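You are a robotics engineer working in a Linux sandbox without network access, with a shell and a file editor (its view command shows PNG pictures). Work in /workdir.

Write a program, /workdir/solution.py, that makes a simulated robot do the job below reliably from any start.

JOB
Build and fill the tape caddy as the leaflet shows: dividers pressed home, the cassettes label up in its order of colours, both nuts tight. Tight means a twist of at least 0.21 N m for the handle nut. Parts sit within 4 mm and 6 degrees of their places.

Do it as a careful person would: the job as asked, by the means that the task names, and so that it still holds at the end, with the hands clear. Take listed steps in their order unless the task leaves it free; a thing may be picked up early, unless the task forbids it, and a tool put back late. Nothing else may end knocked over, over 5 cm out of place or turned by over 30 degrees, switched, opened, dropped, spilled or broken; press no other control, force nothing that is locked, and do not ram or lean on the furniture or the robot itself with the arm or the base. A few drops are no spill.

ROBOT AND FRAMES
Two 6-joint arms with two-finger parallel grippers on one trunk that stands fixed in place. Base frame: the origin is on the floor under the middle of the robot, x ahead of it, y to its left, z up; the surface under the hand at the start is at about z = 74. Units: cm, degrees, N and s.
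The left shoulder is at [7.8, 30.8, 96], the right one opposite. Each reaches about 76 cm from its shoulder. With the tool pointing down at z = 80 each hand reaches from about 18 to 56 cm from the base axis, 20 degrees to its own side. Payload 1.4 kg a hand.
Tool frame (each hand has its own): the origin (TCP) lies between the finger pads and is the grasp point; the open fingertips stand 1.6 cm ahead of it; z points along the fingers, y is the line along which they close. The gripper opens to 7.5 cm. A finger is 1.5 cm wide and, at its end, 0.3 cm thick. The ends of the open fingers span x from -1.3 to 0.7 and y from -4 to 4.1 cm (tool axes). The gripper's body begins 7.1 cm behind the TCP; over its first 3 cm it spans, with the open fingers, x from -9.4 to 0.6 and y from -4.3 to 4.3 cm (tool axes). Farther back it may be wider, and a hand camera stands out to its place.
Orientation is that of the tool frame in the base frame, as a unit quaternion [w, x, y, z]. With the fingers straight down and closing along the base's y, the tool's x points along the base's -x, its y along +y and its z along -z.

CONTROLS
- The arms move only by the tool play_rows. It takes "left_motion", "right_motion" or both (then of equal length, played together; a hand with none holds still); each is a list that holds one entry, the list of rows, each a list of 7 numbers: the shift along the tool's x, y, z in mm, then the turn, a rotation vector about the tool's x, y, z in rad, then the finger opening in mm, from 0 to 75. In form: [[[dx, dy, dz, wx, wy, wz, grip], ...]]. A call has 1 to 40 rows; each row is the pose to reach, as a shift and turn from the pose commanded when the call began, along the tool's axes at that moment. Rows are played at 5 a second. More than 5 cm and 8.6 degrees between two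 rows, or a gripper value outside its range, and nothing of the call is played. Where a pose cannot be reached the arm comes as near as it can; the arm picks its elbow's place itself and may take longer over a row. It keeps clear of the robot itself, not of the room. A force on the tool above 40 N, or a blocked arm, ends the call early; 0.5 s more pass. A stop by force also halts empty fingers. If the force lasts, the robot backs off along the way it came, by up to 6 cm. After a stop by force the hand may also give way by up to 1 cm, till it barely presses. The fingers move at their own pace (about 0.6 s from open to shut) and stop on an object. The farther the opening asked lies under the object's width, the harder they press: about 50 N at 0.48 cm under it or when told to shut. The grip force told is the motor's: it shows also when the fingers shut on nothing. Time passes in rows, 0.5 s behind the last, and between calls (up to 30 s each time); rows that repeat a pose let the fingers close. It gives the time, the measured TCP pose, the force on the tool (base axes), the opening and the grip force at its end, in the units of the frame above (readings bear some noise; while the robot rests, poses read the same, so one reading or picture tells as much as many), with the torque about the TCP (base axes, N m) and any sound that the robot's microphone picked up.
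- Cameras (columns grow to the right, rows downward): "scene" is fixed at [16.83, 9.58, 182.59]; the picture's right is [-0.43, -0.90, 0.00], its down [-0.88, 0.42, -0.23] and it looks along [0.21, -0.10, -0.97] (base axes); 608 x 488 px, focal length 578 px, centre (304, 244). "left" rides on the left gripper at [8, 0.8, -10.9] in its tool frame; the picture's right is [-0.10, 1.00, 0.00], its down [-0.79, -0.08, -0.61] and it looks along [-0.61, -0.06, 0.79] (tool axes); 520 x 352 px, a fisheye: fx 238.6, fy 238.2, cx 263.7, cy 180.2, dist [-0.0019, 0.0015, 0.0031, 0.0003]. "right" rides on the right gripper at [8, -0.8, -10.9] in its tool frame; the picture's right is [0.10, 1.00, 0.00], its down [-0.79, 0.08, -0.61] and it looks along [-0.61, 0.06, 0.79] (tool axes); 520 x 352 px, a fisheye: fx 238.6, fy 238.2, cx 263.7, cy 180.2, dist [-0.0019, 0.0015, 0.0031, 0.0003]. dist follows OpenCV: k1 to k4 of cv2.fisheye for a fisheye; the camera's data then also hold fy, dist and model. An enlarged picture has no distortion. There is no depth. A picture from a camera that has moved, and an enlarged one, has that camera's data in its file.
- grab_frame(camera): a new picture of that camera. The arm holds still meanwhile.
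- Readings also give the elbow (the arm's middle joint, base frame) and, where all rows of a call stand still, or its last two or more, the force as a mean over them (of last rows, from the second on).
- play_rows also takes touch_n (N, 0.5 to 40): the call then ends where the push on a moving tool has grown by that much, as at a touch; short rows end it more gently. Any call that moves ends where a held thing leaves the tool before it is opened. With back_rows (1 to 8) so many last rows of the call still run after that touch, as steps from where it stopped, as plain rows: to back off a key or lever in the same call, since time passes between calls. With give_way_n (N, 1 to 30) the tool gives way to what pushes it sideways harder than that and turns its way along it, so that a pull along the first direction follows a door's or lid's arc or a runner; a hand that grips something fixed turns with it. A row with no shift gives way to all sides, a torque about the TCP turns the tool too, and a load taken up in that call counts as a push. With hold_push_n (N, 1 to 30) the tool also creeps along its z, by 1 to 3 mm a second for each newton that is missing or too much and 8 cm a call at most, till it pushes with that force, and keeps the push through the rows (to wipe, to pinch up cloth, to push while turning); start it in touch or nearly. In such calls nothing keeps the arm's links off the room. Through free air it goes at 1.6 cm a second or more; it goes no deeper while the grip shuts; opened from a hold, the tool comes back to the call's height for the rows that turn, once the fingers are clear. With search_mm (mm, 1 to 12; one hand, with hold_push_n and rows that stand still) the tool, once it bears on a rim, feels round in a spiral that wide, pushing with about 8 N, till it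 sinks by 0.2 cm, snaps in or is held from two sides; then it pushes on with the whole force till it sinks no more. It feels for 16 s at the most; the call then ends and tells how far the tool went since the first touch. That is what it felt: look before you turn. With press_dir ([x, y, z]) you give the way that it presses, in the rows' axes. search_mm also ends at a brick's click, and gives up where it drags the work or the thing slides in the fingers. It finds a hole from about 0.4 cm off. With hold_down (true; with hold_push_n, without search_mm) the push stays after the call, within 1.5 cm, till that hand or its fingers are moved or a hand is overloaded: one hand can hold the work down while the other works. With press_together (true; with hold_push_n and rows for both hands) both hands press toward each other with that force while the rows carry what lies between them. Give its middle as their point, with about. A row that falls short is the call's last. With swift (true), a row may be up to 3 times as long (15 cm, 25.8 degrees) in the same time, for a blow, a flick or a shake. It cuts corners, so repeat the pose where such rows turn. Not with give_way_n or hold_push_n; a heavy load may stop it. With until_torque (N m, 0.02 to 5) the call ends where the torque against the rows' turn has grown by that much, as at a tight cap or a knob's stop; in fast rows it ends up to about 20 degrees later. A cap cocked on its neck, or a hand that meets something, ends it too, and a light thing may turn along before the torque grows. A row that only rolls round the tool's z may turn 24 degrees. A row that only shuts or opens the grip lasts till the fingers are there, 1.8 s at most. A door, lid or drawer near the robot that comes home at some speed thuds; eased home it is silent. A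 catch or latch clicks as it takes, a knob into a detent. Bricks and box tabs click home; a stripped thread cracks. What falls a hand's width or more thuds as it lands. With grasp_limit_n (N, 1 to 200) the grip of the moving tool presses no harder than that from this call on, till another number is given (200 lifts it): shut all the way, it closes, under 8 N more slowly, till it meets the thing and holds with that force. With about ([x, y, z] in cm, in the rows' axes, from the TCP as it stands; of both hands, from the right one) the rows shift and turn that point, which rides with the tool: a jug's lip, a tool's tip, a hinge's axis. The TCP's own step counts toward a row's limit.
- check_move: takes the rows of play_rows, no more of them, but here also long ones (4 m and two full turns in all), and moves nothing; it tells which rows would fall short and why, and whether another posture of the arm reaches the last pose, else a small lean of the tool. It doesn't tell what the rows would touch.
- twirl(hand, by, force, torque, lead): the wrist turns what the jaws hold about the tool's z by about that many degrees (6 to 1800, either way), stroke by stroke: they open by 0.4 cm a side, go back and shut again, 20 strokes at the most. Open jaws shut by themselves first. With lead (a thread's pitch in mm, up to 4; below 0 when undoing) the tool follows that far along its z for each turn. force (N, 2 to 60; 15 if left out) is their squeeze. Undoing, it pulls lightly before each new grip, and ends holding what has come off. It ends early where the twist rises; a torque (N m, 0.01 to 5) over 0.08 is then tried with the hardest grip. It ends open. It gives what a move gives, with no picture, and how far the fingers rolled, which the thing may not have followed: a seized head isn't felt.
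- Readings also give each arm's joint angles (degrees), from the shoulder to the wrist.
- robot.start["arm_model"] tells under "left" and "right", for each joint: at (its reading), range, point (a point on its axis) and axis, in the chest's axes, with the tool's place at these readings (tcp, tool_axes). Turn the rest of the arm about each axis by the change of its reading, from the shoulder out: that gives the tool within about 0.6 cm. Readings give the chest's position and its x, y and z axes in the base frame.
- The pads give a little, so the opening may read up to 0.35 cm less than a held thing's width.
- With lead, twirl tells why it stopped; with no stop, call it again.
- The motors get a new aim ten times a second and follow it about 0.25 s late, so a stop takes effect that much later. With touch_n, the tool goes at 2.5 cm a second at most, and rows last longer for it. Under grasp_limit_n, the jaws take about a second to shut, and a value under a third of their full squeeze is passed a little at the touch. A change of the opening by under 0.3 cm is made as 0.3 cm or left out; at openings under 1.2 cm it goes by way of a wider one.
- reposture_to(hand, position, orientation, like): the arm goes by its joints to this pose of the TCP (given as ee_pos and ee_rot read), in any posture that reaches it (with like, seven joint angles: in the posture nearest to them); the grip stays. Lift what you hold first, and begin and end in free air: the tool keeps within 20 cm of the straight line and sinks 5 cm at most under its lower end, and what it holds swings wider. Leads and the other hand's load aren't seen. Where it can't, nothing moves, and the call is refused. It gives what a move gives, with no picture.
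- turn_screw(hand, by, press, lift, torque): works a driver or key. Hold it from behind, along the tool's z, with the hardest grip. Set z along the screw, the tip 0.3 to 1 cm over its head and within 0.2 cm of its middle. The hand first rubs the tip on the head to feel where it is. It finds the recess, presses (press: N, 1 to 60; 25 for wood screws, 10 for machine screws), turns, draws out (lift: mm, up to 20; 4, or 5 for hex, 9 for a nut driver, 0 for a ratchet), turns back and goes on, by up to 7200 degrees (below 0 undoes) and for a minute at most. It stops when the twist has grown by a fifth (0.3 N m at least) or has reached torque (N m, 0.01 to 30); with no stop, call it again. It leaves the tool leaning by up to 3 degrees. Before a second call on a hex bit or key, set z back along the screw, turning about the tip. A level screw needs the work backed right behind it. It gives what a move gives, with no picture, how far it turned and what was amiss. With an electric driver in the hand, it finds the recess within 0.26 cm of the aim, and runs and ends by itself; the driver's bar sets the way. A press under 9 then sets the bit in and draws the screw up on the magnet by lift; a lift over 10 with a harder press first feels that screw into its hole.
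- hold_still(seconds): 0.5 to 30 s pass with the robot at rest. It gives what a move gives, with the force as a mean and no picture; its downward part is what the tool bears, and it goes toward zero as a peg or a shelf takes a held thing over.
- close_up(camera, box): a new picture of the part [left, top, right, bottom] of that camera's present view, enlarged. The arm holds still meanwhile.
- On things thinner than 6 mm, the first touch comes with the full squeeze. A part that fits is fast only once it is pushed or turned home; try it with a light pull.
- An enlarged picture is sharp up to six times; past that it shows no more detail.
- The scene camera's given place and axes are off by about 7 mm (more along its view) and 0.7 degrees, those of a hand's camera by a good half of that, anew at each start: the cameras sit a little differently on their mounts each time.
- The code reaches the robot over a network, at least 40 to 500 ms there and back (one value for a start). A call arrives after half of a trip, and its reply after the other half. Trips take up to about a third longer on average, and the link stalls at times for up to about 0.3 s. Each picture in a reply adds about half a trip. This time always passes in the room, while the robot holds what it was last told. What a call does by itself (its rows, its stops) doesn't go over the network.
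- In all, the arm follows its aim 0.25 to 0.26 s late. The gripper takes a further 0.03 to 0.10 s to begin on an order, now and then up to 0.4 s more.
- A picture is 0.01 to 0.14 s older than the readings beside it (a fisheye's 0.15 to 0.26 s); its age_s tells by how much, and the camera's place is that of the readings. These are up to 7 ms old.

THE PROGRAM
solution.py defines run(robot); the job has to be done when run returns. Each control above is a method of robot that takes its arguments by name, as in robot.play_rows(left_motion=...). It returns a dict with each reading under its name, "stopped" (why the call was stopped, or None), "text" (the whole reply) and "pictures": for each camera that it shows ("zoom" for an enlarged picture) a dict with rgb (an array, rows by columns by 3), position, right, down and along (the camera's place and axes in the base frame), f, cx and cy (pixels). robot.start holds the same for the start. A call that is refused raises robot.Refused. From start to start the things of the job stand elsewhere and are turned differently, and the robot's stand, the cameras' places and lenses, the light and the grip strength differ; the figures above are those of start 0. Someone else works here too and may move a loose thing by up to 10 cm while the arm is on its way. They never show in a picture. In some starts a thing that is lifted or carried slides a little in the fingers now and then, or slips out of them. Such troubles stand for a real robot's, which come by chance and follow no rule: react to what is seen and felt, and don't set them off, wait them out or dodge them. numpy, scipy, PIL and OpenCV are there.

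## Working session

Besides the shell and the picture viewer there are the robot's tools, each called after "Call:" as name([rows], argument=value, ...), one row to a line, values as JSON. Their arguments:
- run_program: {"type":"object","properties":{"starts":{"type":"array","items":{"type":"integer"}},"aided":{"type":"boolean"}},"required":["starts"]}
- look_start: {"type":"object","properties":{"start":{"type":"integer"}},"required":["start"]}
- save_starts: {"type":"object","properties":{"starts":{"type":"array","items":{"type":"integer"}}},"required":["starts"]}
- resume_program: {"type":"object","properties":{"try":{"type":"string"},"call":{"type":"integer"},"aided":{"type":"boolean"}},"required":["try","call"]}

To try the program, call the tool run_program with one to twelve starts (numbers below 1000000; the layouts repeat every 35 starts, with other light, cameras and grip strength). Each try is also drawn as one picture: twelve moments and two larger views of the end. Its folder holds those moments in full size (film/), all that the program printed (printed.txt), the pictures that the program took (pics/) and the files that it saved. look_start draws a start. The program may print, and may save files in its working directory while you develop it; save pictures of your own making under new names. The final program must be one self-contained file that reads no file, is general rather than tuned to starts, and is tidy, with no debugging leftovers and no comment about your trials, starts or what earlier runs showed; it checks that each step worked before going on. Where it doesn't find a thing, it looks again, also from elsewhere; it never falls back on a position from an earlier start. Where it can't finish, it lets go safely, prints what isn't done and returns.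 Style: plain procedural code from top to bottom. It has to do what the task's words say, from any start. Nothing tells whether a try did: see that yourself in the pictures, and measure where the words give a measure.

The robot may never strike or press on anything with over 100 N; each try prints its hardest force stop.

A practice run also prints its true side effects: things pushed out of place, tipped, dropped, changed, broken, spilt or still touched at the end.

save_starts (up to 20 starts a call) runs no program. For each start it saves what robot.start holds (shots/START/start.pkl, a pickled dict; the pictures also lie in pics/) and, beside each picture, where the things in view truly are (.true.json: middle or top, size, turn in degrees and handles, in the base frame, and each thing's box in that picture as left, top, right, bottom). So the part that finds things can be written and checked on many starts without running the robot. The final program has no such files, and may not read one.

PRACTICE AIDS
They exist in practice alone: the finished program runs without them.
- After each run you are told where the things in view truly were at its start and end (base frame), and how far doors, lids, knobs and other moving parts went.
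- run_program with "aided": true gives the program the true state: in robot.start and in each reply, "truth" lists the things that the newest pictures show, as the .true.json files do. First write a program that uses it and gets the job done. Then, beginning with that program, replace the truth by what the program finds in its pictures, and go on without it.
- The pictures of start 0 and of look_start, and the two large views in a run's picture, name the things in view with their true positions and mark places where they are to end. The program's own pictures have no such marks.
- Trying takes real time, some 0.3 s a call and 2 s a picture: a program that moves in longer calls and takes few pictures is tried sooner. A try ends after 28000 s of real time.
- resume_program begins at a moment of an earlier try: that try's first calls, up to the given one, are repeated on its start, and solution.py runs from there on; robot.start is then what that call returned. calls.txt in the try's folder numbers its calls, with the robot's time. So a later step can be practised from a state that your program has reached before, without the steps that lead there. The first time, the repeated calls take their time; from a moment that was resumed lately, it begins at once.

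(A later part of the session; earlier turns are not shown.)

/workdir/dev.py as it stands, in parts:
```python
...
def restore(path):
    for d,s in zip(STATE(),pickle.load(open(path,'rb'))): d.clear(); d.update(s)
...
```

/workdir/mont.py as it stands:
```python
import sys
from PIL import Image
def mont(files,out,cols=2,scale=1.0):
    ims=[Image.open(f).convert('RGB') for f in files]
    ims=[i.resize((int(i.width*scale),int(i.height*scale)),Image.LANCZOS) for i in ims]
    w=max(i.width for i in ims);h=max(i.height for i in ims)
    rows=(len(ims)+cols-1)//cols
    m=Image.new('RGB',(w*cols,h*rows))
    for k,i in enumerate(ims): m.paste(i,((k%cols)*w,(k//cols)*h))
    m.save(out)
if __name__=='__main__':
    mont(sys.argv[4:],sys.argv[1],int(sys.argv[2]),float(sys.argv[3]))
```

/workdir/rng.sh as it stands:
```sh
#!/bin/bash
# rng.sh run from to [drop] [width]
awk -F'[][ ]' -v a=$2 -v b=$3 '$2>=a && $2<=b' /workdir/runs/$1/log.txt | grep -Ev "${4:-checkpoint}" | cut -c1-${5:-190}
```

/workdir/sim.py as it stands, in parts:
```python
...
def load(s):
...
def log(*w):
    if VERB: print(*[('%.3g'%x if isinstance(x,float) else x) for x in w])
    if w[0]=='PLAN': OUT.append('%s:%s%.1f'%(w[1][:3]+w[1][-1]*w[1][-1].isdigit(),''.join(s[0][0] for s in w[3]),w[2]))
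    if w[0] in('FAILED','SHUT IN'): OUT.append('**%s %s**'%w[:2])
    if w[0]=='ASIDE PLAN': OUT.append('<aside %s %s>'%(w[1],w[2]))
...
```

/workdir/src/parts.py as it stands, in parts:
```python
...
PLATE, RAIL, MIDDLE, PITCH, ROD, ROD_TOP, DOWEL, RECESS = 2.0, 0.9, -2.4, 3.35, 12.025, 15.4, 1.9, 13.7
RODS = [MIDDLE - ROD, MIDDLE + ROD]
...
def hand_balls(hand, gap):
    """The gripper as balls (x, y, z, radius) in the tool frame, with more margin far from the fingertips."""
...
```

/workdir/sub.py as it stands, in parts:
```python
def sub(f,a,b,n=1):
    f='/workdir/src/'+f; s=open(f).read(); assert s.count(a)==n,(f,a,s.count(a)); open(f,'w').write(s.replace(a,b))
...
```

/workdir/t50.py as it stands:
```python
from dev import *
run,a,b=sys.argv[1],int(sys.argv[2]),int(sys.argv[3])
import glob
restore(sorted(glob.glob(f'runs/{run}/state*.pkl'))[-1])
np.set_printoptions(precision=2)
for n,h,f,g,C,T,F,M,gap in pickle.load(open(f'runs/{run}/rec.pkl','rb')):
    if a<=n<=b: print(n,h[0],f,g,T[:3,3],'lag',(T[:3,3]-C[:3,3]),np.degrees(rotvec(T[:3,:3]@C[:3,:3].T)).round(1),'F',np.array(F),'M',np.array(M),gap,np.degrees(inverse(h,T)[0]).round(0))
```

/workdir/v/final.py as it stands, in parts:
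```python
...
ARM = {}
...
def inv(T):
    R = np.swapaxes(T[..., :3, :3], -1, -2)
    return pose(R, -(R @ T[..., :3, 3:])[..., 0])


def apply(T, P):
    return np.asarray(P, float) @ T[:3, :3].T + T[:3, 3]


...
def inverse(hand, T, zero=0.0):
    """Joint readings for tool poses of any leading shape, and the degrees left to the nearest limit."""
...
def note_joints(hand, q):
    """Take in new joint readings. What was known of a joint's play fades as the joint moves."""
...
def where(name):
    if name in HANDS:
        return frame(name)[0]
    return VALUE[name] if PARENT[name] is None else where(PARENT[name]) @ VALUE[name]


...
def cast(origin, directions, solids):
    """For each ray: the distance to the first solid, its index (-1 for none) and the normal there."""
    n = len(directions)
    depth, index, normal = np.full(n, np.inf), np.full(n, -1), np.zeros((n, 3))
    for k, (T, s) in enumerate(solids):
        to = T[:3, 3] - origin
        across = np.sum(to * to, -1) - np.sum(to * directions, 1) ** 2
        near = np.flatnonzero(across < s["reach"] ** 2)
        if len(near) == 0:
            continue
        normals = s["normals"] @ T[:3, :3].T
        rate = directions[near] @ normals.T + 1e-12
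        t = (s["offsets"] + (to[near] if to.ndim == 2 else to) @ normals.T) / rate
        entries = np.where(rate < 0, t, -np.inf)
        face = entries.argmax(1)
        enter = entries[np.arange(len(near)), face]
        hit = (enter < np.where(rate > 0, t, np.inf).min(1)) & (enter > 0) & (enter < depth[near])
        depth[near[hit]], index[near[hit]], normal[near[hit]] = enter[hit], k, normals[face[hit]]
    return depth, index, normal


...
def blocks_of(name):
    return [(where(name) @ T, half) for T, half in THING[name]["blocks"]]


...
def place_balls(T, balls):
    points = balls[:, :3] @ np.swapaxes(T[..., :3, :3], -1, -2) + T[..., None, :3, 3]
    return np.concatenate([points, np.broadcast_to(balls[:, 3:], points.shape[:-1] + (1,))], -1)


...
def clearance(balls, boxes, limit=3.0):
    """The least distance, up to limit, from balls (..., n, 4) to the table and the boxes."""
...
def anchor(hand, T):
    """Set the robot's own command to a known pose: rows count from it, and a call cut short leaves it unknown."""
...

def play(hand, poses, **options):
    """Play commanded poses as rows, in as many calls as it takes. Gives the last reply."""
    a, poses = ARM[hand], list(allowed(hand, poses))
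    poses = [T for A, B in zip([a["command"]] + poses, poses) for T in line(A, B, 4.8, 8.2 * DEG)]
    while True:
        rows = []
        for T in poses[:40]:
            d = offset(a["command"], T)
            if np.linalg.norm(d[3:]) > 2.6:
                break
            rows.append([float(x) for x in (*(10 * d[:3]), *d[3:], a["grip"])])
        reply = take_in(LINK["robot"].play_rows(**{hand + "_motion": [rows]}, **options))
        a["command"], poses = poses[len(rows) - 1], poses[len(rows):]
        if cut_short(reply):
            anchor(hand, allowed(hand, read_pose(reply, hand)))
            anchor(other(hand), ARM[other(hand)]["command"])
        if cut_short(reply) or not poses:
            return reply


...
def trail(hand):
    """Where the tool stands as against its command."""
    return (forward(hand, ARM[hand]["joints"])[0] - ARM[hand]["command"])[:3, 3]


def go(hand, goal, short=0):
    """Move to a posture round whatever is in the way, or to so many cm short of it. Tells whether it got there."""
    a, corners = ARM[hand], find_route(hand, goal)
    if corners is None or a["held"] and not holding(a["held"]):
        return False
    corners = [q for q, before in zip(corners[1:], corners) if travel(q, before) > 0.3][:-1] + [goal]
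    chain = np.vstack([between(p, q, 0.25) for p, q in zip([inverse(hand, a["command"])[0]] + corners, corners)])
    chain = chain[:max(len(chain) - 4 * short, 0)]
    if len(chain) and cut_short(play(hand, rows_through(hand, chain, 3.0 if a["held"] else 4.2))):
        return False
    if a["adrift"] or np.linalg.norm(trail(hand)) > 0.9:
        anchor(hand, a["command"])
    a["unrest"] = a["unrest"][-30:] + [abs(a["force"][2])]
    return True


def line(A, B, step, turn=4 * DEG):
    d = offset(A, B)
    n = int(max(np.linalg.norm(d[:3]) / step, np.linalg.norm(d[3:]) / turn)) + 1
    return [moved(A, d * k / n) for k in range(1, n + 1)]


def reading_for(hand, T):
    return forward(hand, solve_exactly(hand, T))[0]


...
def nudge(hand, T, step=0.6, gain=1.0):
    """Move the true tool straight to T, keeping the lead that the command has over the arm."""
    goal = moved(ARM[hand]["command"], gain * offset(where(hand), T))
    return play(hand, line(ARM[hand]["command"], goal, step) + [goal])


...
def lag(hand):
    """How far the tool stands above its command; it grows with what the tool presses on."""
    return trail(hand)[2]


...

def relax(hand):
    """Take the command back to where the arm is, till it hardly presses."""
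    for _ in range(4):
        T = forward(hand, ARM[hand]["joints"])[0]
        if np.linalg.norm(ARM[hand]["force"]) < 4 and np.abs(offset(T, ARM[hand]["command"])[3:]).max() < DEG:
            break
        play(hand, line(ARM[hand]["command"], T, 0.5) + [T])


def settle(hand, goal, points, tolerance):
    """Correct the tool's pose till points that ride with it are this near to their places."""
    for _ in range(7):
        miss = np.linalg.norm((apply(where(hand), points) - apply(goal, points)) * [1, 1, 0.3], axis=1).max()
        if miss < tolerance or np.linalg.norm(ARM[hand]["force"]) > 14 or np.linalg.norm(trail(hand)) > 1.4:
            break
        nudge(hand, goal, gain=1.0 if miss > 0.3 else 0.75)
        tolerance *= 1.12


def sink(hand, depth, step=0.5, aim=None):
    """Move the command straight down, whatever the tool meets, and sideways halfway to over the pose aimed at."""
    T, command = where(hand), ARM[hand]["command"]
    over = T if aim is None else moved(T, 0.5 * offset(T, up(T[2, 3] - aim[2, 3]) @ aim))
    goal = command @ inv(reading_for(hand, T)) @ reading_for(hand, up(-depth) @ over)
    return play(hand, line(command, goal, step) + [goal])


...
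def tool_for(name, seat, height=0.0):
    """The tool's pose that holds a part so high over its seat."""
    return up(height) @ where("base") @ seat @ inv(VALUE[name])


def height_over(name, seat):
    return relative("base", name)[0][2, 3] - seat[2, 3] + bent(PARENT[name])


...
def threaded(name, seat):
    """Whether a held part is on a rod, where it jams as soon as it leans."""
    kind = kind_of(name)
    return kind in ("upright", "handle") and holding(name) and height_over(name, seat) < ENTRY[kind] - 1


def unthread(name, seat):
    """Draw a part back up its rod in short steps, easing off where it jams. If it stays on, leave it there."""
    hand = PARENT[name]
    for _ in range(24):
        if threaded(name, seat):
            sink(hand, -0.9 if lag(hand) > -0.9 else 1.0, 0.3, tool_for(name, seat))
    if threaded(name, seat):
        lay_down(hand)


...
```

```bash
cd /workdir && ./rng.sh 042_start141 455 512 "holes" 150 | head -60;  python t50.py 042_start141 470 482 | cut -c1-170
```

```text
[457 682s 64] FITTED divider 6 1 [ 0.03 -0.   -0.1   0.02  0.01 -0.  ]
[457 682s 64] DONE divider 6
[457 682s 64] checkpoint 
[458 682s 64] track scene base share 0.949 138 surprise 0.133 [ 0.    0.   -0.01 -0.01  0.01 -0.03] 
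[458 682s 64] track scene rack share 0.927 41 surprise 0.0254 [ 0.   -0.   -0.01  0.01  0.01 -0.  ] 
[458 682s 64] track scene handle share 1 22 surprise 0.0313 [0.   0.   0.   0.01 0.01 0.02] 
[458 682s 64] track scene bottle share 0.889 18 surprise 0.025 [-0.   -0.01 -0.02 -0.   -0.03  0.  ] 
[458 682s 65] track scene divider 1 share 0.944 18 surprise 0.0484 [ 0.   -0.   -0.01  0.02  0.03  0.  ] 
[458 682s 65] track scene divider 2 share 0.944 18 surprise 0.0868 [-0.05  0.01 -0.02  0.02 -0.04 -0.01] 
[458 682s 65] track scene divider 4 share 0.944 18 surprise 0.208 [-0.1  -0.03  0.02 -0.02  0.01  0.02] 
[458 682s 65] track scene upright 1 share 0.947 38 surprise 0.029 [-0.    0.   -0.01  0.01  0.01  0.02] 
[458 682s 65] track scene upright 2 share 1 31 surprise 0.145 [-0.01  0.    0.01 -0.01 -0.01  0.01] 
[458 682s 65] track scene nut 1 share 1 22 surprise 0.13 [ 0.02  0.05 -0.2   0.01 -0.    0.  ] 
[460 688s 65] track right divider 2 share 0.974 38 surprise 0.248 [ 0.01 -0.    0.04  0.03 -0.01 -0.04] 
[460 688s 65] track right bottle share 0.853 34 surprise 6.04 [ 0.06  0.01 -0.03 -0.32  0.13 -0.02] 
[460 688s 65] track right divider 4 share 0.978 45 surprise 4.41 [ 0.04  0.03 -0.08  0.05  0.05 -0.01] 
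[461 688s 65] track right divider 2 share 0.935 124 surprise 0.888 [ 0.01 -0.01 -0.    0.14  0.01 -0.06] 
[461 688s 65] FLIP divider 2
[461 688s 65] COST 5.84
[461 688s 65] PLAN divider 2 0 [('right', 6.0, [57.6, -11.8, 77.9])]
[463 691s 65] track scene base share 0.95 262 surprise 0.211 [-0.   -0.   -0.02 -0.   -0.    0.  ] 
[463 691s 65] track scene rack share 0.951 41 surprise 0.156 [-0.    0.   -0.01  0.01  0.01 -0.06] 
[463 691s 65] track scene handle share 1 67 surprise 0.0741 [-0.01  0.   -0.    0.02  0.01 -0.03] 
[463 691s 65] track scene bottle share 0.944 18 surprise 0.0918 [-0.01 -0.01 -0.02  0.02 -0.05  0.  ] 
[463 691s 66] track scene nut 2 share 1 22 surprise 0.116 [-0.05 -0.07 -0.18  0.01 -0.    0.  ] 
[463 691s 66] track scene upright 1 share 0.974 38 surprise 0.167 [ 0.    0.   -0.01  0.01  0.05  0.05] 
[463 691s 66] track scene upright 2 share 1 31 surprise 0.162 [-0.01  0.    0.02 -0.   -0.03  0.02] 
[463 691s 66] track scene nut 1 share 1 22 surprise 0.159 [ 0.02  0.06 -0.21  0.02 -0.    0.  ] 
[464 691s 66] track right divider 2 share 1 30 surprise 1.67 [ 0.04  0.08 -0.04 -0.03 -0.06 -0.02] 
[464 691s 66] track right bottle share 0.805 41 surprise 0.237 [-0.01  0.    0.   -0.05  0.12 -0.  ] 
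[464 691s 66] track right divider 4 share 0.951 41 surprise 1.51 [ 0.02  0.   -0.04  0.21  0.08 -0.06] 
[466 693s 66] track right divider 2 share 0.924 79 surprise 1.89 [ 0.04  0.   -0.06 -0.26 -0.11  0.04] 
[466 693s 66] track right divider 4 share 0.958 72 surprise 0.181 [ 0.   -0.01 -0.    0.06  0.06 -0.04] 
[466 693s 66] FLIP divider 4
[466 693s 66] settled 0 0.114 [-0.5  0.2  1. ]
[470 697s 66] track right divider 2 share 0.909 99 surprise 1.92 [ 0.06 -0.07  0.02 -0.05 -0.06 -0.01] 
[471 699s 66] settled 1 0.0921 [-0.7 -0.3  1.1]
[472 700s 66] gripped divider 2 5.91 6
[474 702s 66] track right divider 2 share 1 89 surprise 3.49 [-0.08  0.02 -0.01 -0.02 -0.61  0.27] 
[477 712s 66] track scene base share 0.919 198 surprise 0.176 [-0.01  0.   -0.02 -0.   -0.01  0.02] 
[477 712s 66] track scene rack share 0.902 41 surprise 0.0108 [-0.    0.   -0.    0.    0.01 -0.01] 
[477 712s 66] track scene handle share 1 56 surprise 0.0375 [ 0.   -0.    0.    0.02  0.01  0.  ] 
[477 712s 66] track scene bottle share 1 18 surprise 0.13 [-0.01 -0.   -0.02  0.04 -0.02  0.  ] 
[477 712s 66] track scene divider 1 share 0.833 18 surprise 0.0304 [ 0.01 -0.   -0.    0.03  0.03  0.01] 
[477 712s 66] track scene divider 4 share 0.944 18 surprise 0.567 [-0.1   0.03 -0.04  0.02 -0.01 -0.02] 
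[477 712s 66] track scene nut 2 share 1 22 surprise 0.144 [-0.05 -0.08 -0.19  0.02  0.01  0.  ] 
[477 712s 66] track scene nut 1 share 1 22 surprise 0.15 [ 0.02  0.06 -0.21  0.01 -0.01  0.  ] 
[478 714s 66] ANCHOR right [0.1  0.38 1.52] [-0.2 -5.2  9.8]
[480 715s 67] track right divider 2 share 0.7 90 surprise 0.282 [-0.02 -0.    0.   -0.04  0.24  0.04] 
[481 715s 67] track right base share 0.845 245 surprise 353 [ 0.9  -0.39  0.17  0.3  -0.05 -0.68] WIDE
[482 715s 67] track scene base share 0.871 233 surprise 0.395 [-0.01 -0.   -0.01 -0.02  0.    0.03] 
[483 715s 67] track right base share 0.753 170 surprise 474 [ 0.97 -0.36  0.32  0.46  0.28 -0.65] WIDE
[483 715s 67] track right divider 2 share 0.744 78 surprise 0.0565 [ 0.    0.   -0.   -0.01 -0.    0.05] 
[483 715s 67] sighted right doubt 0.096 [ 0.49 -0.26  6.13 -0.68 -3.33  0.07]
[483 715s 67] settled 0 0.84 [ 2.1 -3.5 10. ]
[485 719s 67] track right base share 0.874 239 surprise 161 [ 0.61 -0.2   0.16  0.25  0.05 -0.33] WIDE
[486 719s 67] track scene base share 0.858 219 surprise 0.208 [-0.01 -0.   -0.   -0.    0.01  0.01] 
[487 719s 67] track right base share 0.807 114 surprise 181 [ 0.63 -0.18  0.2   0.24  0.09 -0.47] WIDE
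[487 719s 68] track right divider 2 share 0.857 77 surprise 0.654 [ 0.01 -0.   -0.01 -0.09 -0.2   0.01] 
[487 719s 68] sighted right doubt 0.095 [-0.35  0.36  1.4   0.18  0.27  0.03]
471 r nudge settle [ 59.72 -54.86  74.63] lag [0.06 0.13 0.03] [ 0.2  0.1 -0. ] F [-0.7 -0.3  1.1] M [ 0.   -0.02 -0.01] 7.4 [-26.  59.  82.  -8.  83. -11.]
472 r set_grip grip [ 59.81 -54.87  74.69] lag [0.15 0.12 0.09] [ 0.2 -0.2 -0. ] F [-0.27  0.02  1.  ] M [ 0.05 -0.01  0.03] 5.91 [-26.  59.  82.  -8.  83. -11.]
473 r rise pick [ 59.88 -54.74  77.93] lag [ 0.07  0.1  -0.27] [ 0.1 -0.   0. ] F [ 0.6 -0.6  0.1] M [ 0.   -0.01 -0.01] 5.91 [-26.  55.  82.  -4.  83. -11.]
475 r go reach [ 57.85 -12.06  90.71] lag [ 0.17 -0.02  0.04] [-0.3 -0.1  0.3] F [-5.2 -0.6 -0.5] M [-0.01 -0.01 -0.01] 5.91 [ 5. 68. 30. 77. 52. 90.]
476 r go reach [ 57.86 -12.05  90.73] lag [ 0.18 -0.01  0.06] [-0.3 -0.3  0.3] F [-3.33  0.   -0.43] M [-0.02  0.   -0.04] 5.91 [ 5. 68. 30. 77. 52. 90.]
478 r go reach [ 57.38 -11.72  84.47] lag [0.09 0.38 1.53] [ 2.7  0.  -0. ] F [-0.2 -5.2  9.8] M [-0.2   0.02  0.  ] 5.92 [ 5. 80. 21. 81. 51. 90.]
```

```bash
cd /workdir && ./rng.sh 042_start141 487 530 "holes|track scene (rack|handle|bottle|nut|upr|div)" 150 | head -50; python t50.py 042_start141 478 510 | cut -c1-170; ls runs/042_start141/o04[789]*.jpg runs/042_start141/o050*.jpg | xargs -n1 basename | tr '\n' ' '; python mont.py v/m.jpg 3 1.0 runs/042_start141/o0{477,481,482,485,486,492}.jpg
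```

```text
[487 719s 67] track right base share 0.807 114 surprise 181 [ 0.63 -0.18  0.2   0.24  0.09 -0.47] WIDE
[487 719s 68] track right divider 2 share 0.857 77 surprise 0.654 [ 0.01 -0.   -0.01 -0.09 -0.2   0.01] 
[487 719s 68] sighted right doubt 0.095 [-0.35  0.36  1.4   0.18  0.27  0.03]
[488 719s 68] track scene base share 0.872 219 surprise 0.13 [-0.    0.   -0.01 -0.   -0.02 -0.  ] 
[489 719s 68] track scene base share 0.894 189 surprise 0.674 [-0.    0.    0.01 -0.02  0.01  0.03] 
[489 719s 68] sighted scene doubt 0.095 [-0.35  0.37  1.4   0.18  0.27  0.02]
[491 724s 68] track left base share 0.878 172 surprise 1.07 [ 0.01 -0.02 -0.04  0.04  0.11 -0.03] 
[492 724s 68] track left base share 0.752 113 surprise 55.6 [ 0.16 -0.01  0.    0.07 -0.   -0.34] WIDE
[492 724s 68] track left divider 2 share 0.88 83 surprise 80.5 [ 0.58 -0.19 -0.19 -0.59  0.24  0.26] WIDE
[492 724s 68] sighted left doubt 0.049 [ 0.37  0.18  1.23 -0.38  0.66  0.38]
[495 728s 68] settled 3 0.063 [ 3.1 -1.3  4.8]
[496 729s 68] sink 1.24 [-1.9 -2.2  6. ] [-0.27 -0.1  12.9   0.09 -0.18  0.16]
[497 730s 68] push 5 -0.178 [ 1.1 -2.8  8.3] None
[498 732s 68] push 7.5 -0.0405 [-2.9 -1.3  8.3] None
[499 733s 68] push 10 -0.302 [ 0.3 -1.8 13. ] None
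[500 735s 68] BLOCKED divider 2 1.47
[502 736s 68] track right divider 2 share 0.891 92 surprise 53.7 [-0.6   0.    0.14  0.02 -0.3  -0.17] WIDE
[503 736s 68] track right base share 0.856 236 surprise 100 [ 0.52 -0.14  0.44  0.38  0.43 -0.15] WIDE
[504 736s 68] track right base share 0.813 134 surprise 8.61 [ 0.04  0.01  0.06  0.06 -0.13 -0.04] 
[504 736s 68] track right divider 2 share 0.893 75 surprise 0.037 [-0.   -0.    0.   -0.02  0.   -0.02] 
[504 736s 69] sighted right doubt 0.034 [ 0.1  -0.26  1.51  0.05 -1.84  0.4 ]
[505 736s 69] track scene base share 0.838 173 surprise 256 [-0.81  0.32 -0.02 -0.    0.01  0.52] WIDE
[506 736s 69] track scene base share 0.843 172 surprise 255 [-0.79  0.32 -0.01  0.   -0.02  0.55] WIDE
[506 736s 69] SHIFTED base
[508 739s 69] track right divider 2 share 0.859 92 surprise 0.166 [-0.01 -0.    0.03  0.04 -0.04 -0.  ] 
[508 739s 69] SETBACK fit
[509 739s 79] RELOCATE base scene [0.84 0.84 0.84 0.84 0.84 0.84 0.83 0.83 0.83 0.83 0.83 0.83]
[509 739s 80] COST 6.01
[509 739s 80] PLAN divider 2 0 [('right', 6.0, [48.0, -33.0, 75.9]), ('right', 6.0, [42.0, -39.0, 75.9]), ('right', 1.4, [57.7, -11.8, 77.9])]
[511 756s 81] track scene base share 0.934 183 surprise 0.264 [-0.02 -0.02 -0.01 -0.    0.01 -0.07] 
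[513 758s 81] track right divider 2 share 1 93 surprise 0.143 [ 0.   -0.    0.01 -0.07  0.01 -0.07] 
[514 760s 81] settled 0 0.137 [ 0.1 -0.2  0.4]
[515 761s 81] put 0.34 0.169 [-0.8  1.   1.7]
[516 762s 81] put 0.219 0.271 [-0.5 -0.3  0.7]
[517 764s 81] put -0.0311 0.242 [-2.2  0.8  1.8]
[518 765s 81] put -0.0444 0.423 [-2.3  0.4  3.9]
[522 769s 81] track right divider 2 share 0.959 97 surprise 1.39 [ 0.11 -0.03 -0.01 -0.06  0.02 -0.3 ] 
[523 769s 81] track scene base share 0.913 184 surprise 0.133 [ 0.    0.   -0.01  0.01  0.02 -0.03] 
[523 769s 82] COST 4.45
[523 769s 82] PLAN divider 2 0 [('right', 1.4, [46.5, -13.5, 75.9]), ('right', 1.4, [57.6, -11.8, 77.9])]
[525 775s 82] track scene base share 0.924 184 surprise 0.0415 [-0.    0.   -0.   -0.    0.01 -0.02] 
[526 775s 83] track right divider 2 share 1 30 surprise 2.1 [ 0.14  0.    0.   -0.17 -0.05  0.2 ] 
[526 775s 83] track right divider 1 share 1 22 surprise 2.3 [ 0.02 -0.08  0.09 -0.28  0.03 -0.04] 
[526 775s 83] track right upright 1 share 0.969 64 surprise 3.33 [-0.05 -0.04 -0.03  0.01 -0.24 -0.  ] 
[526 775s 83] track right upright 2 share 0.833 66 surprise 3.41 [ 0.03 -0.04  0.03  0.08  0.12 -0.09] 
[528 778s 83] track right divider 2 share 1 76 surprise 2.58 [ 0.06  0.   -0.05 -0.18  0.05  0.13] 
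[528 778s 83] settled 0 0.117 [ 0.  -0.2  1. ]
478 r go reach [ 57.38 -11.72  84.47] lag [0.09 0.38 1.53] [ 2.7  0.  -0. ] F [-0.2 -5.2  9.8] M [-0.2   0.02  0.  ] 5.92 [ 5. 80. 21. 81. 51. 90.]
484 r nudge fit [ 56.95 -12.52  79.85] lag [0.04 0.48 1.25] [ 3.1 -0.  -0.1] F [-4.  -1.2  6.2] M [ 0.01 -0.12 -0.02] 5.91 [ 5. 78. 33. 71. 54. 90.]
490 l go watch [51.96 -2.83 90.95] lag [0.05 0.04 0.17] [-0.2  0.3  0.1] F [ 0.8 -1.3 -0.3] M [0.02 0.03 0.  ] 7.48 [28. 55. 45. 58. 77. 70.]
493 r nudge settle [ 57.   -12.71  79.95] lag [-0.13  0.64  1.13] [ 3.1 -0.2  0.2] F [ 1.3 -0.2  6.4] M [ 0.01 -0.12  0.02] 5.91 [ 4. 79. 32. 72. 53. 90.]
494 r nudge settle [ 57.05 -12.84  80.04] lag [-0.22  0.62  1.12] [3.  0.3 0.5] F [-3.1 -0.8  4.8] M [ 0.05 -0.04 -0.01] 5.91 [ 4. 81. 28. 74. 53. 90.]
495 r nudge settle [ 57.21 -12.83  80.04] lag [-0.16  0.65  1.07] [3.2 0.2 0.6] F [ 3.1 -1.3  4.8] M [ 0.02 -0.08  0.03] 5.91 [ 4. 80. 29. 73. 53. 90.]
496 r sink lower [ 57.23 -12.9   79.93] lag [-0.15  0.62  1.24] [3.3 0.2 0.7] F [-1.9 -2.2  6. ] M [ 0.   -0.08 -0.02] 5.91 [ 4. 80. 29. 73. 53. 90.]
497 r push bear_down [ 57.19 -12.84  79.92] lag [0.21 0.65 1.44] [ 3.9 -0.5 -0.1] F [ 1.1 -2.8  8.3] M [-0.01 -0.13 -0.04] 5.91 [ 4. 81. 29. 73. 52. 90.]
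498 r push bear_down [ 57.16 -12.8   79.78] lag [0.32 1.   2.01] [ 5.4 -1.   0. ] F [-2.9 -1.3  8.3] M [ 0.1  -0.15 -0.03] 5.91 [ 4. 80. 30. 73. 52. 89.]
499 r push bear_down [ 57.12 -12.84  79.69] lag [0.43 1.28 2.63] [ 7.3 -1.3 -0.2] F [ 0.3 -1.8 13. ] M [ 0.   -0.21 -0.03] 5.91 [ 4. 80. 31. 72. 52. 89.]
500 r relax bear_down [ 57.26 -12.78  80.05] lag [0.13 0.06 0.36] [ 0.7 -0.2 -0.2] F [-3.4  0.5  1.1] M [ 0.   -0.03 -0.01] 5.91 [ 4. 80. 31. 72. 51. 90.]
501 r sink pass_gate [ 57.29 -12.8   80.41] lag [0.16 0.03 0.19] [ 0.5 -0.3 -0. ] F [-2.9 -0.7  0.4] M [ 0.01 -0.04  0.01] 5.91 [ 4. 80. 29. 73. 51. 89.]
507 r rise fit [ 57.31 -12.83  83.25] lag [ 0.02 -0.05 -0.15] [-0.   0.2 -0.1] F [ 2.9  0.6 -0.7] M [ 0.03 -0.03 -0.02] 5.91 [ 4. 79. 24. 79. 51. 89.]
510 r go reach [ 47.68 -32.9   87.37] lag [-0.06  0.05  0.18] [0.3 0.2 0.1] F [ 0.66 -0.3  -0.2 ] M [-0.03  0.03  0.03] 5.91 [-23.  34. 100.  45.  53.  97.]
o0470.jpg o0474.jpg o0477.jpg o0480.jpg o0481.jpg o0482.jpg o0483.jpg o0485.jpg o0486.jpg o0487.jpg o0488.jpg o0489.jpg o0491.jpg o0492.jpg o0502.jpg o0503.jpg o0504.jpg o0505.jpg o0506.jpg o0508.jpg o0509.jpg 
```

```bash
cd /workdir && python mont.py v/m.jpg 3 1.0 runs/042_start141/o0{481,485,488,491,492,505}.jpg
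```

```text
(no output)
```

View /workdir/v/m.jpg

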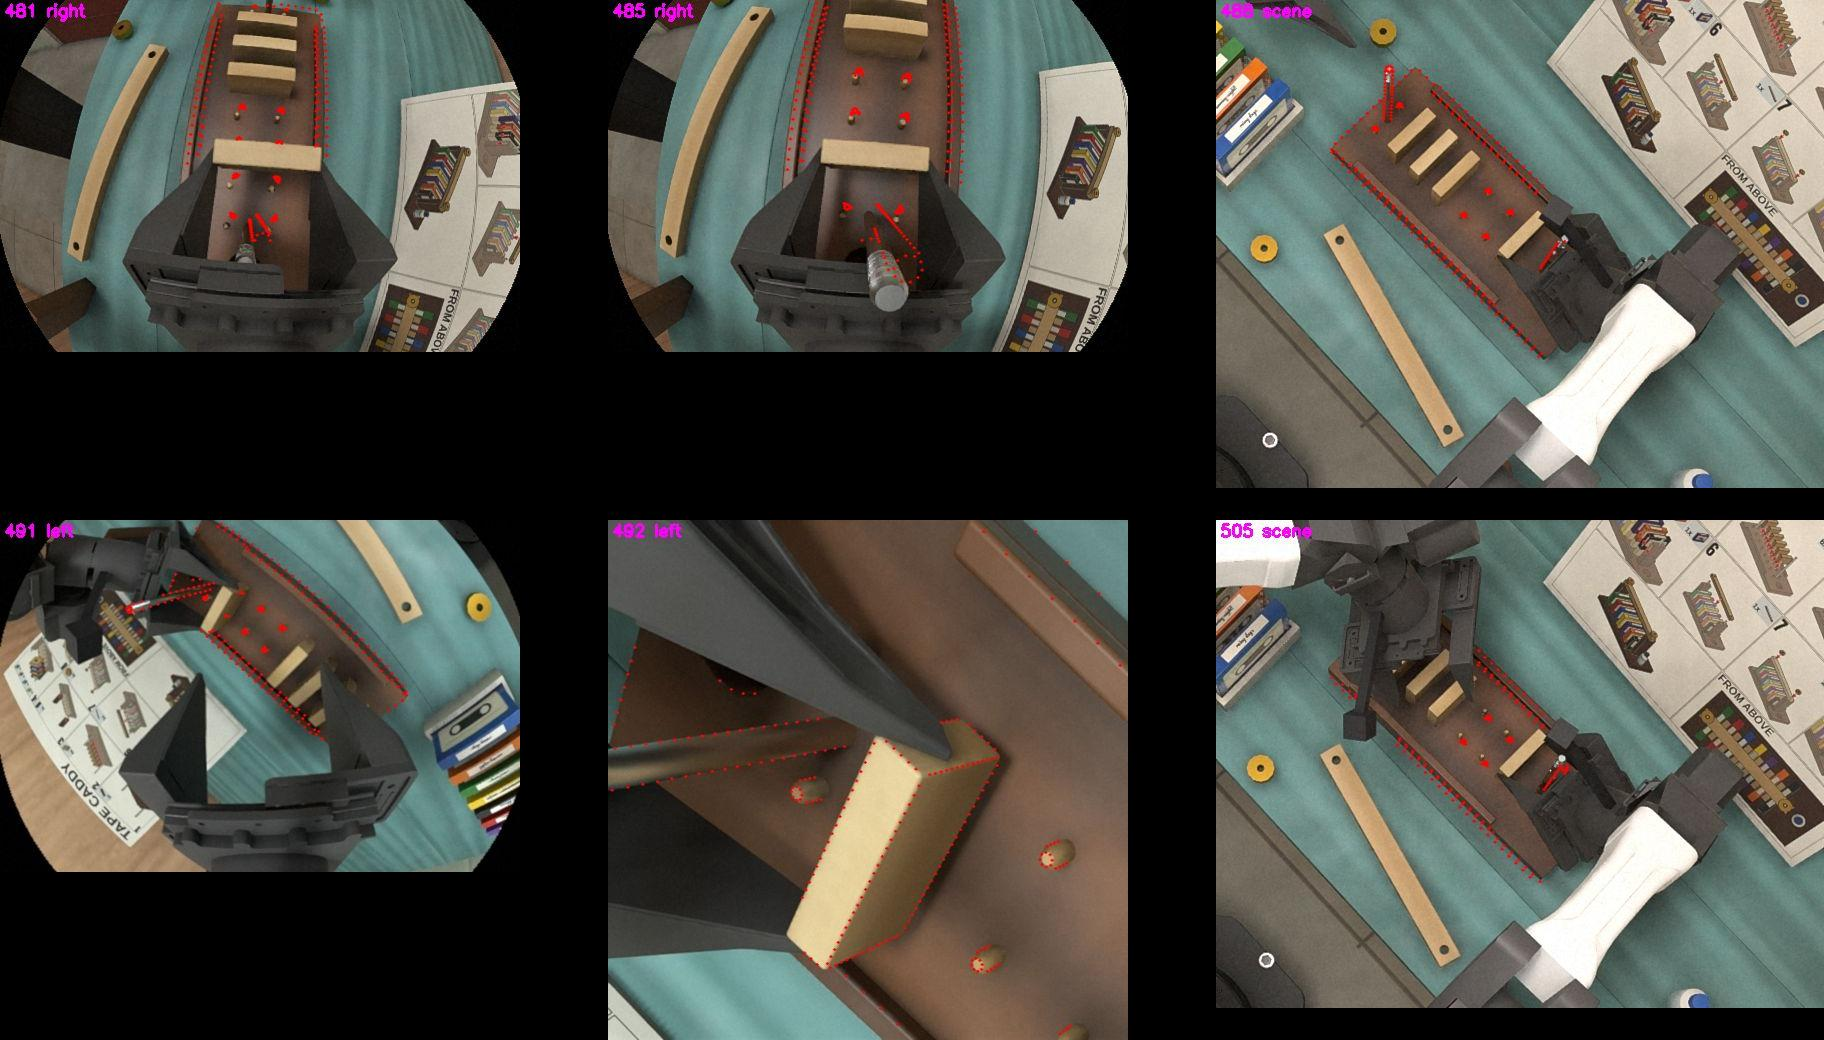

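```bash
cd /workdir && sed -n '/^def hand_shape/,$p' src/parts.py | head -70; cat > e.py <<'EOF'
from dev import *
restore('runs/042_start141/state0457.pkl')
rec={r[0]:r for r in pickle.load(open('runs/042_start141/rec.pkl','rb'))}
for n in (478,484,495,499,507):
    for T0,lab in ((rec[n][5],'read'),(rec[n][4],'cmd')):
        note_joints('right',inverse('right',T0)[0]); T=where('right')
        top=apply(inv(T)@where('base'),[[RODS[1],0,ROD_TOP],[RODS[1],0,PLATE]])
        print(n,lab,top.round(2).tolist(),clearance(place_balls(T,hand_balls('right',6.0)),blocks_of('base')))
EOF
python e.py
```

```text
def hand_shape(gap, grow=0.15):
    solids = []
    for s in (-1, 1):
        for part in (FINGER[:5], FINGER[4:7], FINGER[6:]):
            solids.append(hull([(x, s * (gap / 2 + t), z) for z, back, thick in part
                                for x in (back, 0.65) for t in (0, thick)], grow))
    solids.append(hull([(x, y, z) for x in (-9.5, 1.0) for y in (-6.3, 6.3) for z in (-6.0, -8.6)], grow))
    solids.append(hull([(x, y, z) for x in (-7.5, -1.3) for y in (-3.2, 3.2) for z in (-8.6, -20)], grow))
    return solids


@lru_cache(64)
def hand_balls(hand, gap):
    """The gripper as balls (x, y, z, radius) in the tool frame, with more margin far from the fingertips."""
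    balls = []
    for z, back, thick in FINGER:
        for x in np.linspace(back, 0.6, int((0.6 - back) / 1.2) + 2):
            balls += [(x, s * (gap / 2 + t), z, np.clip(-0.05 * (z + 1), 0, 0.25)) for s in (-1, 1) for t in (0, thick)]
    balls += [(x, y, -7.7, 1.35) for x in np.linspace(-8.5, -0.3, 6) for y in np.linspace(-3.4, 3.4, 5)]
    balls += [(-4.4, 0, z, 3.4) for z in (-10.3, -12.3, -14.3)] + [(-8.2, 0, -9.6, 2.0)]
    side = 0.85 if hand == "left" else -0.85
    balls += [(x, side, -12.1, 1.0) for x in np.linspace(-1, 7, 7)] + [(8.6, side, -11.8, 1.75)]
    return np.array(balls)


def arm_balls(hand, q):
    """The wrist, forearm and upper arm as balls, for joint readings of any leading shape."""
    a = ARM[hand]
    q = q + VALUE[hand + " zero"]
    az, pitch = q[..., 0] * a["side"], q[..., 1] + q[..., 2] + q[..., 3]

    def ray(angle):
        return np.stack([np.sin(angle) * np.cos(az), np.sin(angle) * np.sin(az), np.cos(angle)], -1)

    shoulder = [a["foot"][0], a["foot"][1], a["height"]] + a["out"] * ray(az * 0 + np.pi / 2)
    elbow = shoulder + a["upper"] * ray(q[..., 1])
    fourth = elbow + a["fore"] * ray(q[..., 1] + q[..., 2] - a["bend"])
    wrist = fourth + a["drop"] * ray(pitch)
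    points = [wrist, wrist + 6.2 * ray(pitch - np.pi / 2)]
    points += [fourth - back * ray(q[..., 1] + q[..., 2]) for back in (0, 6, 12, 18)]
    points += [elbow + (shoulder - elbow) * k for k in (0, 0.33, 0.66, 1.0)]
    radii = np.array([3.8, 4.7, 4.9, 3.8, 4.0, 5.6, 5.5, 4.0, 4.0, 5.0])
    points = apply(foot_error(hand), np.stack(points, -2))
    return np.concatenate([points, np.broadcast_to(radii[:, None], points.shape[:-1] + (1,))], -1)


@lru_cache(16)
def lump(radius):
    return hull(radius * unit(np.array(np.meshgrid(*[[-1, 0, 1]] * 3)).reshape(3, -1).T), 0.0)


def arm_solids(hand, with_camera=True):
    T = where(hand)
    solids = spread_out(hand_shape(round(ARM[hand]["gap"], 1)), T)
    if with_camera:
        solids += [(T @ shift([x, 0, -12]), lump(r)) for x, r in ((1.5, 1.6), (4.5, 1.6), (8.5, 2.6))]
    balls = arm_balls(hand, ARM[hand]["joints"])
    return solids + [(shift(b[:3]), lump(round(b[3] + 1.2, 1))) for b in (*balls, *(balls[2:-1] + balls[3:]) / 2)]
478 read [[0.5, -0.07, -5.27], [-8.42, -0.1, 4.73]] 0.8306782484329389
478 cmd [[1.5, 0.01, -6.27], [-6.95, 0.02, 4.13]] 0.4954127911466084
484 read [[3.73, 0.33, -8.43], [-4.67, 0.42, 2.01]] 0.8768839267288584
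484 cmd [[4.38, 0.31, -9.4], [-3.45, 0.45, 1.48]] 0.5816315955094454
495 read [[3.98, 0.07, -8.03], [-4.55, 0.19, 2.31]] 1.2886392848003738
495 cmd [[4.67, -0.09, -8.73], [-3.28, 0.03, 2.06]] 1.1726937665900898
499 read [[4.38, 0.17, -8.19], [-4.36, 0.29, 1.96]] 1.4278201567506246
499 cmd [[5.82, 0.2, -10.28], [-1.58, 0.69, 0.88]] -0.15401315477620103
507 read [[2.11, 0.01, -5.47], [-6.72, 0.09, 4.61]] 1.482772729690454
507 cmd [[1.98, 0.06, -5.39], [-6.86, 0.09, 4.69]] 1.4451469196669016
```

```bash
cd /workdir && grep -H "ANCHOR" runs/03[6-9]*/log.txt runs/04*/log.txt | cut -c1-150; ./rng.sh 042_start141 1775 1900 "holes|track|sighted" 150 | cut -c1-150 | head -70; ./rng.sh 042_start120 1368 1392 "holes|track" 250 | cut -c1-250 | head -30; cat src/screw.py
```

```text
runs/039_start73/log.txt:[588 929s 65] ANCHOR right [0.35 0.32 1.3 ] [-2.1 -2.7  3.6]
runs/039_start73/log.txt:[599 943s 66] ANCHOR right [0.23 0.06 1.39] [-3.   1.   9.2]
runs/039_start75/log.txt:[1357 1700s 113] ANCHOR left [ 0.72 -0.51 -0.18] [ 0.41  0.22 -0.44]
runs/042_start141/log.txt:[478 714s 66] ANCHOR right [0.1  0.38 1.52] [-0.2 -5.2  9.8]
[1786 2423s 157] settled 4 0.063 [ 2.7  0.7 -0.1]
[1787 2424s 157] sink 0.0749 [-1.1  1.6 -0.1] [ 0.66 -0.54  8.71 -0.23  0.01 -0.  ]
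[1788 2425s 157] sink 0.106 [0.3 0.3 0.1] [ 0.45 -0.59  6.25 -0.24 -0.01 -0.01]
[1789 2426s 157] sink 0.286 [-2.1 -1.8  4.8] [ 0.86 -1.32  5.38 -0.39 -0.33 -0.04]
[1790 2427s 157] push 5 -0.149 [ 0.7 -0.4 10.7] None
[1791 2429s 157] push 7.5 -0.12 [-2.7 -1.4 13. ] None
[1792 2430s 157] push 10 0.0807 [-1.8 -0.8 14. ] None
[1794 2433s 157] BLOCKED nut 1 0.381
[1808 2445s 158] settled 5 0.0706 [-2.4 -1.5 -1.4]
[1809 2446s 158] sink 0.126 [ 0.  -0.1 -0.5] [-0.39 -1.72  7.93 -0.17  0.11 -0.17]
[1810 2447s 158] sink 0.157 [-0.1  0.   1.7] [ 0.62 -2.08  5.51 -0.31 -0.12 -0.05]
[1811 2448s 158] sink 0.397 [ 1.  -0.7  6.3] [ 2.44 -2.11  5.28 -0.5  -0.7   0.12]
[1812 2449s 158] push 5 0.0313 [-0.1 -0.3  8.5] None
[1813 2451s 158] push 7.5 0.0295 [-3.3 -1.1 11.2] None
[1814 2452s 158] push 10 0.308 [-3.  -1.4 11.6] None
[1816 2455s 158] ASIDE [ 0.59 -0.36]
[1816 2455s 158] BLOCKED nut 1 0.348
[1818 2456s 158] nut sides nut 1 [0.94 0.28]
[1822 2461s 158] settled 4 0.0921 [ 1.6  0.  -0.2]
[1823 2462s 158] sink -0.113 [ 1.4  1.  -0.1] [ 1.64 -0.41  8.35  0.09 -0.22 -0.09]
[1824 2463s 158] sink 0.0254 [ 0.8 -0.1 -0.2] [ 1.66 -1.37  6.96  0.01 -0.26 -0.28]
[1825 2464s 158] sink 0.133 [ 1.  -0.2  1.8] [ 1.97 -1.73  5.31 -0.05 -0.43  0.02]
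[1826 2465s 158] sink 0.359 [-1.9 -0.7  2.5] [ 4.61 -0.73  5.   -0.14 -1.05  0.23]
[1827 2467s 158] sink 0.547 [-1.1 -1.4  6.3] [ 4.29 -1.44  4.2  -0.1  -1.07  0.13]
[1828 2468s 159] push 5 -0.0407 [-2.7 -0.5  9.3] None
[1829 2470s 159] push 7.5 -0.126 [-3.4 -2.1 13. ] None
[1830 2471s 159] push 10 0.136 [-1.2  0.1 12.9] None
[1832 2474s 159] BLOCKED nut 1 0.347
[1834 2476s 159] nut sides nut 1 [0.78 0.41]
[1838 2481s 159] settled 4 0.0831 [-3.9 -1.4 -0.8]
[1839 2482s 159] sink 0.0926 [-0.6 -0.7  0.5] [-1.49  1.17  9.34  0.09  0.16 -0.06]
[1840 2483s 159] sink 0.0545 [-0.3  0.8 -0.1] [-1.75  1.62  6.12  0.23  0.22 -0.01]
[1841 2484s 159] sink 0.177 [-0.7 -0.2  1.8] [ 0.3   0.67  4.67 -0.15 -0.28  0.08]
[1842 2485s 159] sink 0.365 [ 1.4 -0.1  3.5] [ 3.07 -0.93  4.1  -0.63 -1.35  0.1 ]
[1843 2486s 159] push 5 -0.0325 [-1.   0.1  7.4] None
[1844 2488s 159] push 7.5 -0.164 [-0.3 -0.9 12.1] None
[1845 2489s 159] push 10 -0.202 [-1.4 -0.5 15.8] None
[1846 2492s 159] BLOCKED nut 1 0.355
[1848 2493s 159] nut sides nut 1 [0.82 0.44]
[1861 2505s 160] settled 6 0.0309 [ 0.6  0.7 -0.2]
[1862 2506s 160] sink -0.106 [ 1.5  0.  -0.3] [-0.88  0.66  6.56  0.1   0.07  0.01]
[1863 2507s 160] sink -0.0359 [-1.1 -0.6 -0.5] [ 0.34 -0.4   4.49 -0.04  0.02 -0.04]
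[1864 2508s 160] sink 0.125 [1.6 0.8 0.8] [ 2.53 -1.17  3.55 -0.33 -0.79  0.14]
[1865 2510s 160] sink 0.127 [-2.1 -0.8 -1.3] [ 2.9   0.41  0.76  0.16 -0.44 -0.01]
[1866 2511s 160] sink 0.212 [-0.5 -0.9  3.3] [ 1.73 -0.27 -1.31  0.19 -0.46 -0.11]
[1867 2512s 160] sink 0.437 [-0.6 -0.6  5.9] [ 2.03  0.01 -1.99  0.05 -0.52 -0.16]
[1871 2518s 160] FITTED nut 1 0 [ 0.31 -0.19 -0.65  0.05 -0.08 -0.13]
[1871 2518s 161] STROKE right 110 -0.819 [-0.57  0.    1.37]
[1876 2529s 161] settled 1 0.105 [ 0.2 -0.4 -0.1]
[1879 2529s 161] NUT 0 [ 9.57 -0.09 15.56] [57.27 -5.79 73.96]
[1881 2532s 161] settled 2 0.0746 [-1.8 -0.4 -0.1]
[1890 2548s 162] SHIFTED base
[1893 2550s 163] SHIFTED base
[1894 2550s 180] RELOCATE base scene [0.79 0.78 0.78 0.78 0.78 0.78 0.78 0.78 0.78 0.78 0.78 0.78]
[1894 2550s 180] STROKE right 130 -0.643 [-0.77  0.    1.19]
[1897 2573s 181] settled 0 0.208 [1.5 0.2 0.8]
[1899 2573s 181] NUT 0 [ 9.62 -0.07 15.67] [56.97 -6.   73.96]
[1369 1812s 119] settled 2 0.0904 [-1.2  0.3 -0.5]
[1371 1814s 119] twist 0.0562 [-5.   1.2 -0.2] None
[1372 1816s 119] twist 0.0678 [-3.3  0.7  0.1] None
[1373 1816s 119] twist 0.079 [-2.2  0.9 -0.2] None
[1374 1817s 119] twist 0.0495 [2.7 0.1 3.1] None
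[1376 1824s 119] play_rows ODD {'stopped': 'stopped in row 19 (left hand): the held thing left the tool; the commanded pose is now the measured one'}
[1381 1835s 119] play_rows ODD {'left hand out of reach, approached as far as the arm can': 'row 29 (row 29: joint 6 at its end (1 is at the shoulder); short by 0.1 cm and 3.0 degrees)'}
[1386 1837s 119] NUT 6.67 [-14.48   0.02  14.8 ] [47.91 -1.26 74.  ]
[1388 1840s 119] settled 2 0.0787 [ 0.4 -0.4 -0.6]
[1390 1843s 119] twist 0.201 [ 2.6 -0.8  1.2] None
[1391 1844s 119] twist 0.25 [-2.6  1.3  0.4] None
[1392 1845s 119] twist 0.32 [ 0.6 -0.8 -0.4] None


# ---------------------------------------------------------------- screwing a nut down

NUT_HOME, LEAD, STRIDE, TIGHT = PLATE + 12.85, 0.125, 10 * DEG, 0.36


def best_stroke(name, whim):
    """The hand, the grasp and the angles from and to which a nut on its rod is turned farthest in one go."""
    G, _, cost = grasps("nut")
    some = np.flatnonzero(G[:, 2, 2] < -0.3)
    G, cost, turns = G[some], cost[some] + whim * RANDOM.random(len(some)), np.arange(0, -72, -1) * STRIDE
    home = where("base") @ shift([VALUE[name][0, 3], 0, NUT_HOME])
    T, boxes, best = (home @ spin(turns[:36]) @ G[:, None]).reshape(-1, 4, 4), obstacles([name]), (0, None)
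    for hand in HANDS:
        crowd = np.where(np.minimum(solve(hand, T)[1], solve(hand, up(1.5) @ T)[1]) > 4, 0, np.inf)
        crowd[crowd == 0] = crowd_cost(hand, T[crowd == 0], np.full(np.sum(crowd == 0), 4.0), [np.eye(4)], boxes)
        for most, worth in ((0.38, 1.0), (0.6, 0.6)):
            free, run = np.tile(crowd.reshape(-1, 36) < most, 2), np.zeros((len(G), 72))
            for k in range(1, 72):
                run[:, k] = (run[:, k - 1] + 1) * (free[:, k] & free[:, k - 1])
            score = worth * np.minimum(run, 20) / (cost + 0.5 * (1 + G[:, 2, 2]))[:, None]
            g, k = np.unravel_index(np.argmax(score), score.shape)
            if score[g, k] > best[0]:
                best = (score[g, k], (hand, G[g], turns[k] + min(run[g, k], 24) * STRIDE, turns[k]))
    return best[1]


def swing(hand, centre, angle):
    """Turn the tool about the plumb line through a point. While the fingers are shut, it sinks with the thread."""
    slope = LEAD / (2 * np.pi) * (ARM[hand]["grip"] == 0)
    angles = np.linspace(0, angle, int(abs(angle) / (7 * DEG)) + 2)
    return follow(hand, [up(slope * a) @ about(centre, a) @ where(hand) for a in angles[1:]])


def wrench(hand, centre, span):
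    """Turn a nut on in small steps with the hardest grip, unless it proves free.
    Gives the highest twist felt, in N m, and the angle turned."""
    set_grip(hand, 0, grasp_limit_n=200)
    peak, turned = 0.0, 0.0
    while peak < TIGHT and turned < min(span, (9 if peak < 0.12 else 70) * DEG):
        reply = swing(hand, centre, -2.5 * DEG)
        twist = reply[hand + "_wrist_torque"][2] + np.cross(where(hand)[:3, 3] - centre, ARM[hand]["force"])[2] / 100
        peak, turned = max(peak, twist), turned + 2.5 * DEG
        log("twist", twist, ARM[hand]["force"], reply.get("heard"))
    return peak, turned


def tighten(name, whim):
    """Run a nut that sits on its rod down, stroke by stroke, and pull it tight. Tells whether it is."""
    stroke = best_stroke(name, whim)
    if stroke is None:
        return False
    hand, G, first, last = stroke
    tips, tight, pulls = np.array([(0, s * 2.3, 1.5) for s in (-1, 1)]), False, 0

    def tool(angle):
        return where("base") @ shift(VALUE[name][:3, 3]) @ spin(angle) @ G

    ARM[hand]["grip"], planned, top = 46.0, tool(first), VALUE[name][2, 3]
    hover = up(hover_height(hand, planned, 1.5)) @ planned
    log("STROKE", hand, (first - last) / DEG, G[2, 2], G[:3, 3])
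    sweep = [solve_exactly(hand, tool(angle)) for angle in np.linspace(first, last, 5)]
    if not approach(hand, solve_exactly(hand, hover), sweep):
        return False
    settle(hand, hover, tips, 0.25)
    for turns in np.arange(0, 12, (first - last) / (2 * np.pi)):
        loosen(name, variances([0.01, 0.01, 0.08], 0.1))
        loosen("base", slack("base", 0.03, 0.1))
        if look(hand, ["base"], corners_of(name), 200)["base"] is False and not in_place("base"):
            break
        gone, height = look(hand, [name], border=20)[name] is False, VALUE[name][2, 3]
        log("NUT", turns, VALUE[name][:3, 3], where("base")[:3, 3])
        idle = height > max(top - LEAD * (turns - 3) / 2, NUT_HOME + 0.3)
        if gone or idle or np.linalg.norm((tool(first) - planned)[:2, 3]) > 1:
            break
        settle(hand, tool(first), tips, 0.13)
        centre, peak, turned = where(name)[:3, 3], 0, 0
        if height < NUT_HOME + 0.22:
            peak, turned = wrench(hand, centre, first - last)
            pulls += peak > 0.28
            tight = peak > TIGHT or pulls > 2
        if peak < 0.2:
            set_grip(hand, 0, grasp_limit_n=18)
            if height > SEAT["nut"] - 0.2:
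                sink(hand, 0.15)
            swing(hand, centre, last - first + turned)
        set_grip(hand, 4.6)
        if tight:
            break
        sink(hand, -0.5)
        swing(hand, centre, first - last if peak < 0.2 else turned)
        take_in(LINK["robot"].hold_still(seconds=0.5))
    rise(hand, hover_height(hand, where(hand), 2.5))
    if not tight and VALUE[name][2, 3] > SEAT["nut"] - 0.4 and not ROOM["moved"]:
        inspect(name, VALUE[name], hand)
    return tight
```

```bash
cd /workdir && export OMP_NUM_THREADS=1 OPENBLAS_NUM_THREADS=1 && cat > e.py <<'EOF'
from sub import *
sub('fit.py','''            sink(hand, -0.9 if lag(hand) > -0.9 else 1.0, 0.3, tool_for(name, seat))
''','''            step = 1.0 if lag(hand) > -0.9 else -0.3
            goal = reading_for(hand, tool_for(name, seat, height_over(name, seat) + step))
            play(hand, line(ARM[hand]["command"], goal, 0.3) + [goal])
''')
sub('fit.py','''                break
            continue
        guided''','''                break
            if threaded(name, seat):
                nudge(hand, tool_for(name, seat, height_over(name, seat)))
            continue
        guided''')
sub('parts.py','''    balls += [(-4.4, 0, z, 3.4)''','''    balls += [(0, y, -6.0, 1.3) for y in (-1.5, 0, 1.5) if gap > 5]
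    balls += [(-4.4, 0, z, 3.4)''')
s=open('src/act.py').read()
a=s.index('def relax'); b=s.index('def settle')
fn=s[a:b]; open('src/act.py','w').write(s[:a]+s[b:])
s=open('src/move.py').read()
a=s.index('def line('); b=s.index('def reading_for')
ln=s[a:b]; open('src/move.py','w').write(s[:a]+s[b:])
sub('move.py','def play(hand',ln+'def play(hand')
sub('move.py','def go(hand',fn+'def go(hand')
sub('move.py','''        anchor(hand, a["command"])
    a["unrest"]''','''        anchor(hand, a["command"])
    if np.linalg.norm(trail(hand)) > 1.1 and np.linalg.norm(a["force"]) > 6:
        log("CAUGHT", hand, trail(hand), a["force"])
        relax(hand)
        return False
    a["unrest"]''')
EOF
python e.py && python final.py v/final.py && python lint.py v/final.py; python build.py devrun devjob && cp -r src old/src_ctx15b; head -c 600 sim.py
```

```text
unused globals: []
long lines [] lines 3004
# offline planner-level run of the job: parts teleport
exec(open('dev.py').read())
def load(s):
    import glob
    room=dict(ROOM); f=sorted(glob.glob(f'runs/0[2-9]?_start{s}/state00??.pkl'),key=lambda f:(-int(f[5:8]),f)); restore(f[0] if f and int(f[0][5:8])>25 else f'v/world{s}.pkl'); ROOM.update(clock=0,snaps=0,unsure=0.0,planned=[],moved=set()); LAST_SEEN.clear()
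    for h in HANDS: ARM[h].update(claims=[],force=np.zeros(3),unrest=[1.0],adrift=False,held=None,joints=PARK.copy())
    for n in list(THING):
        T=VALUE[n]; par=PARENT[n]
        if kind_of(n)=='nut': T=up(0.75-where(n)[2,
```

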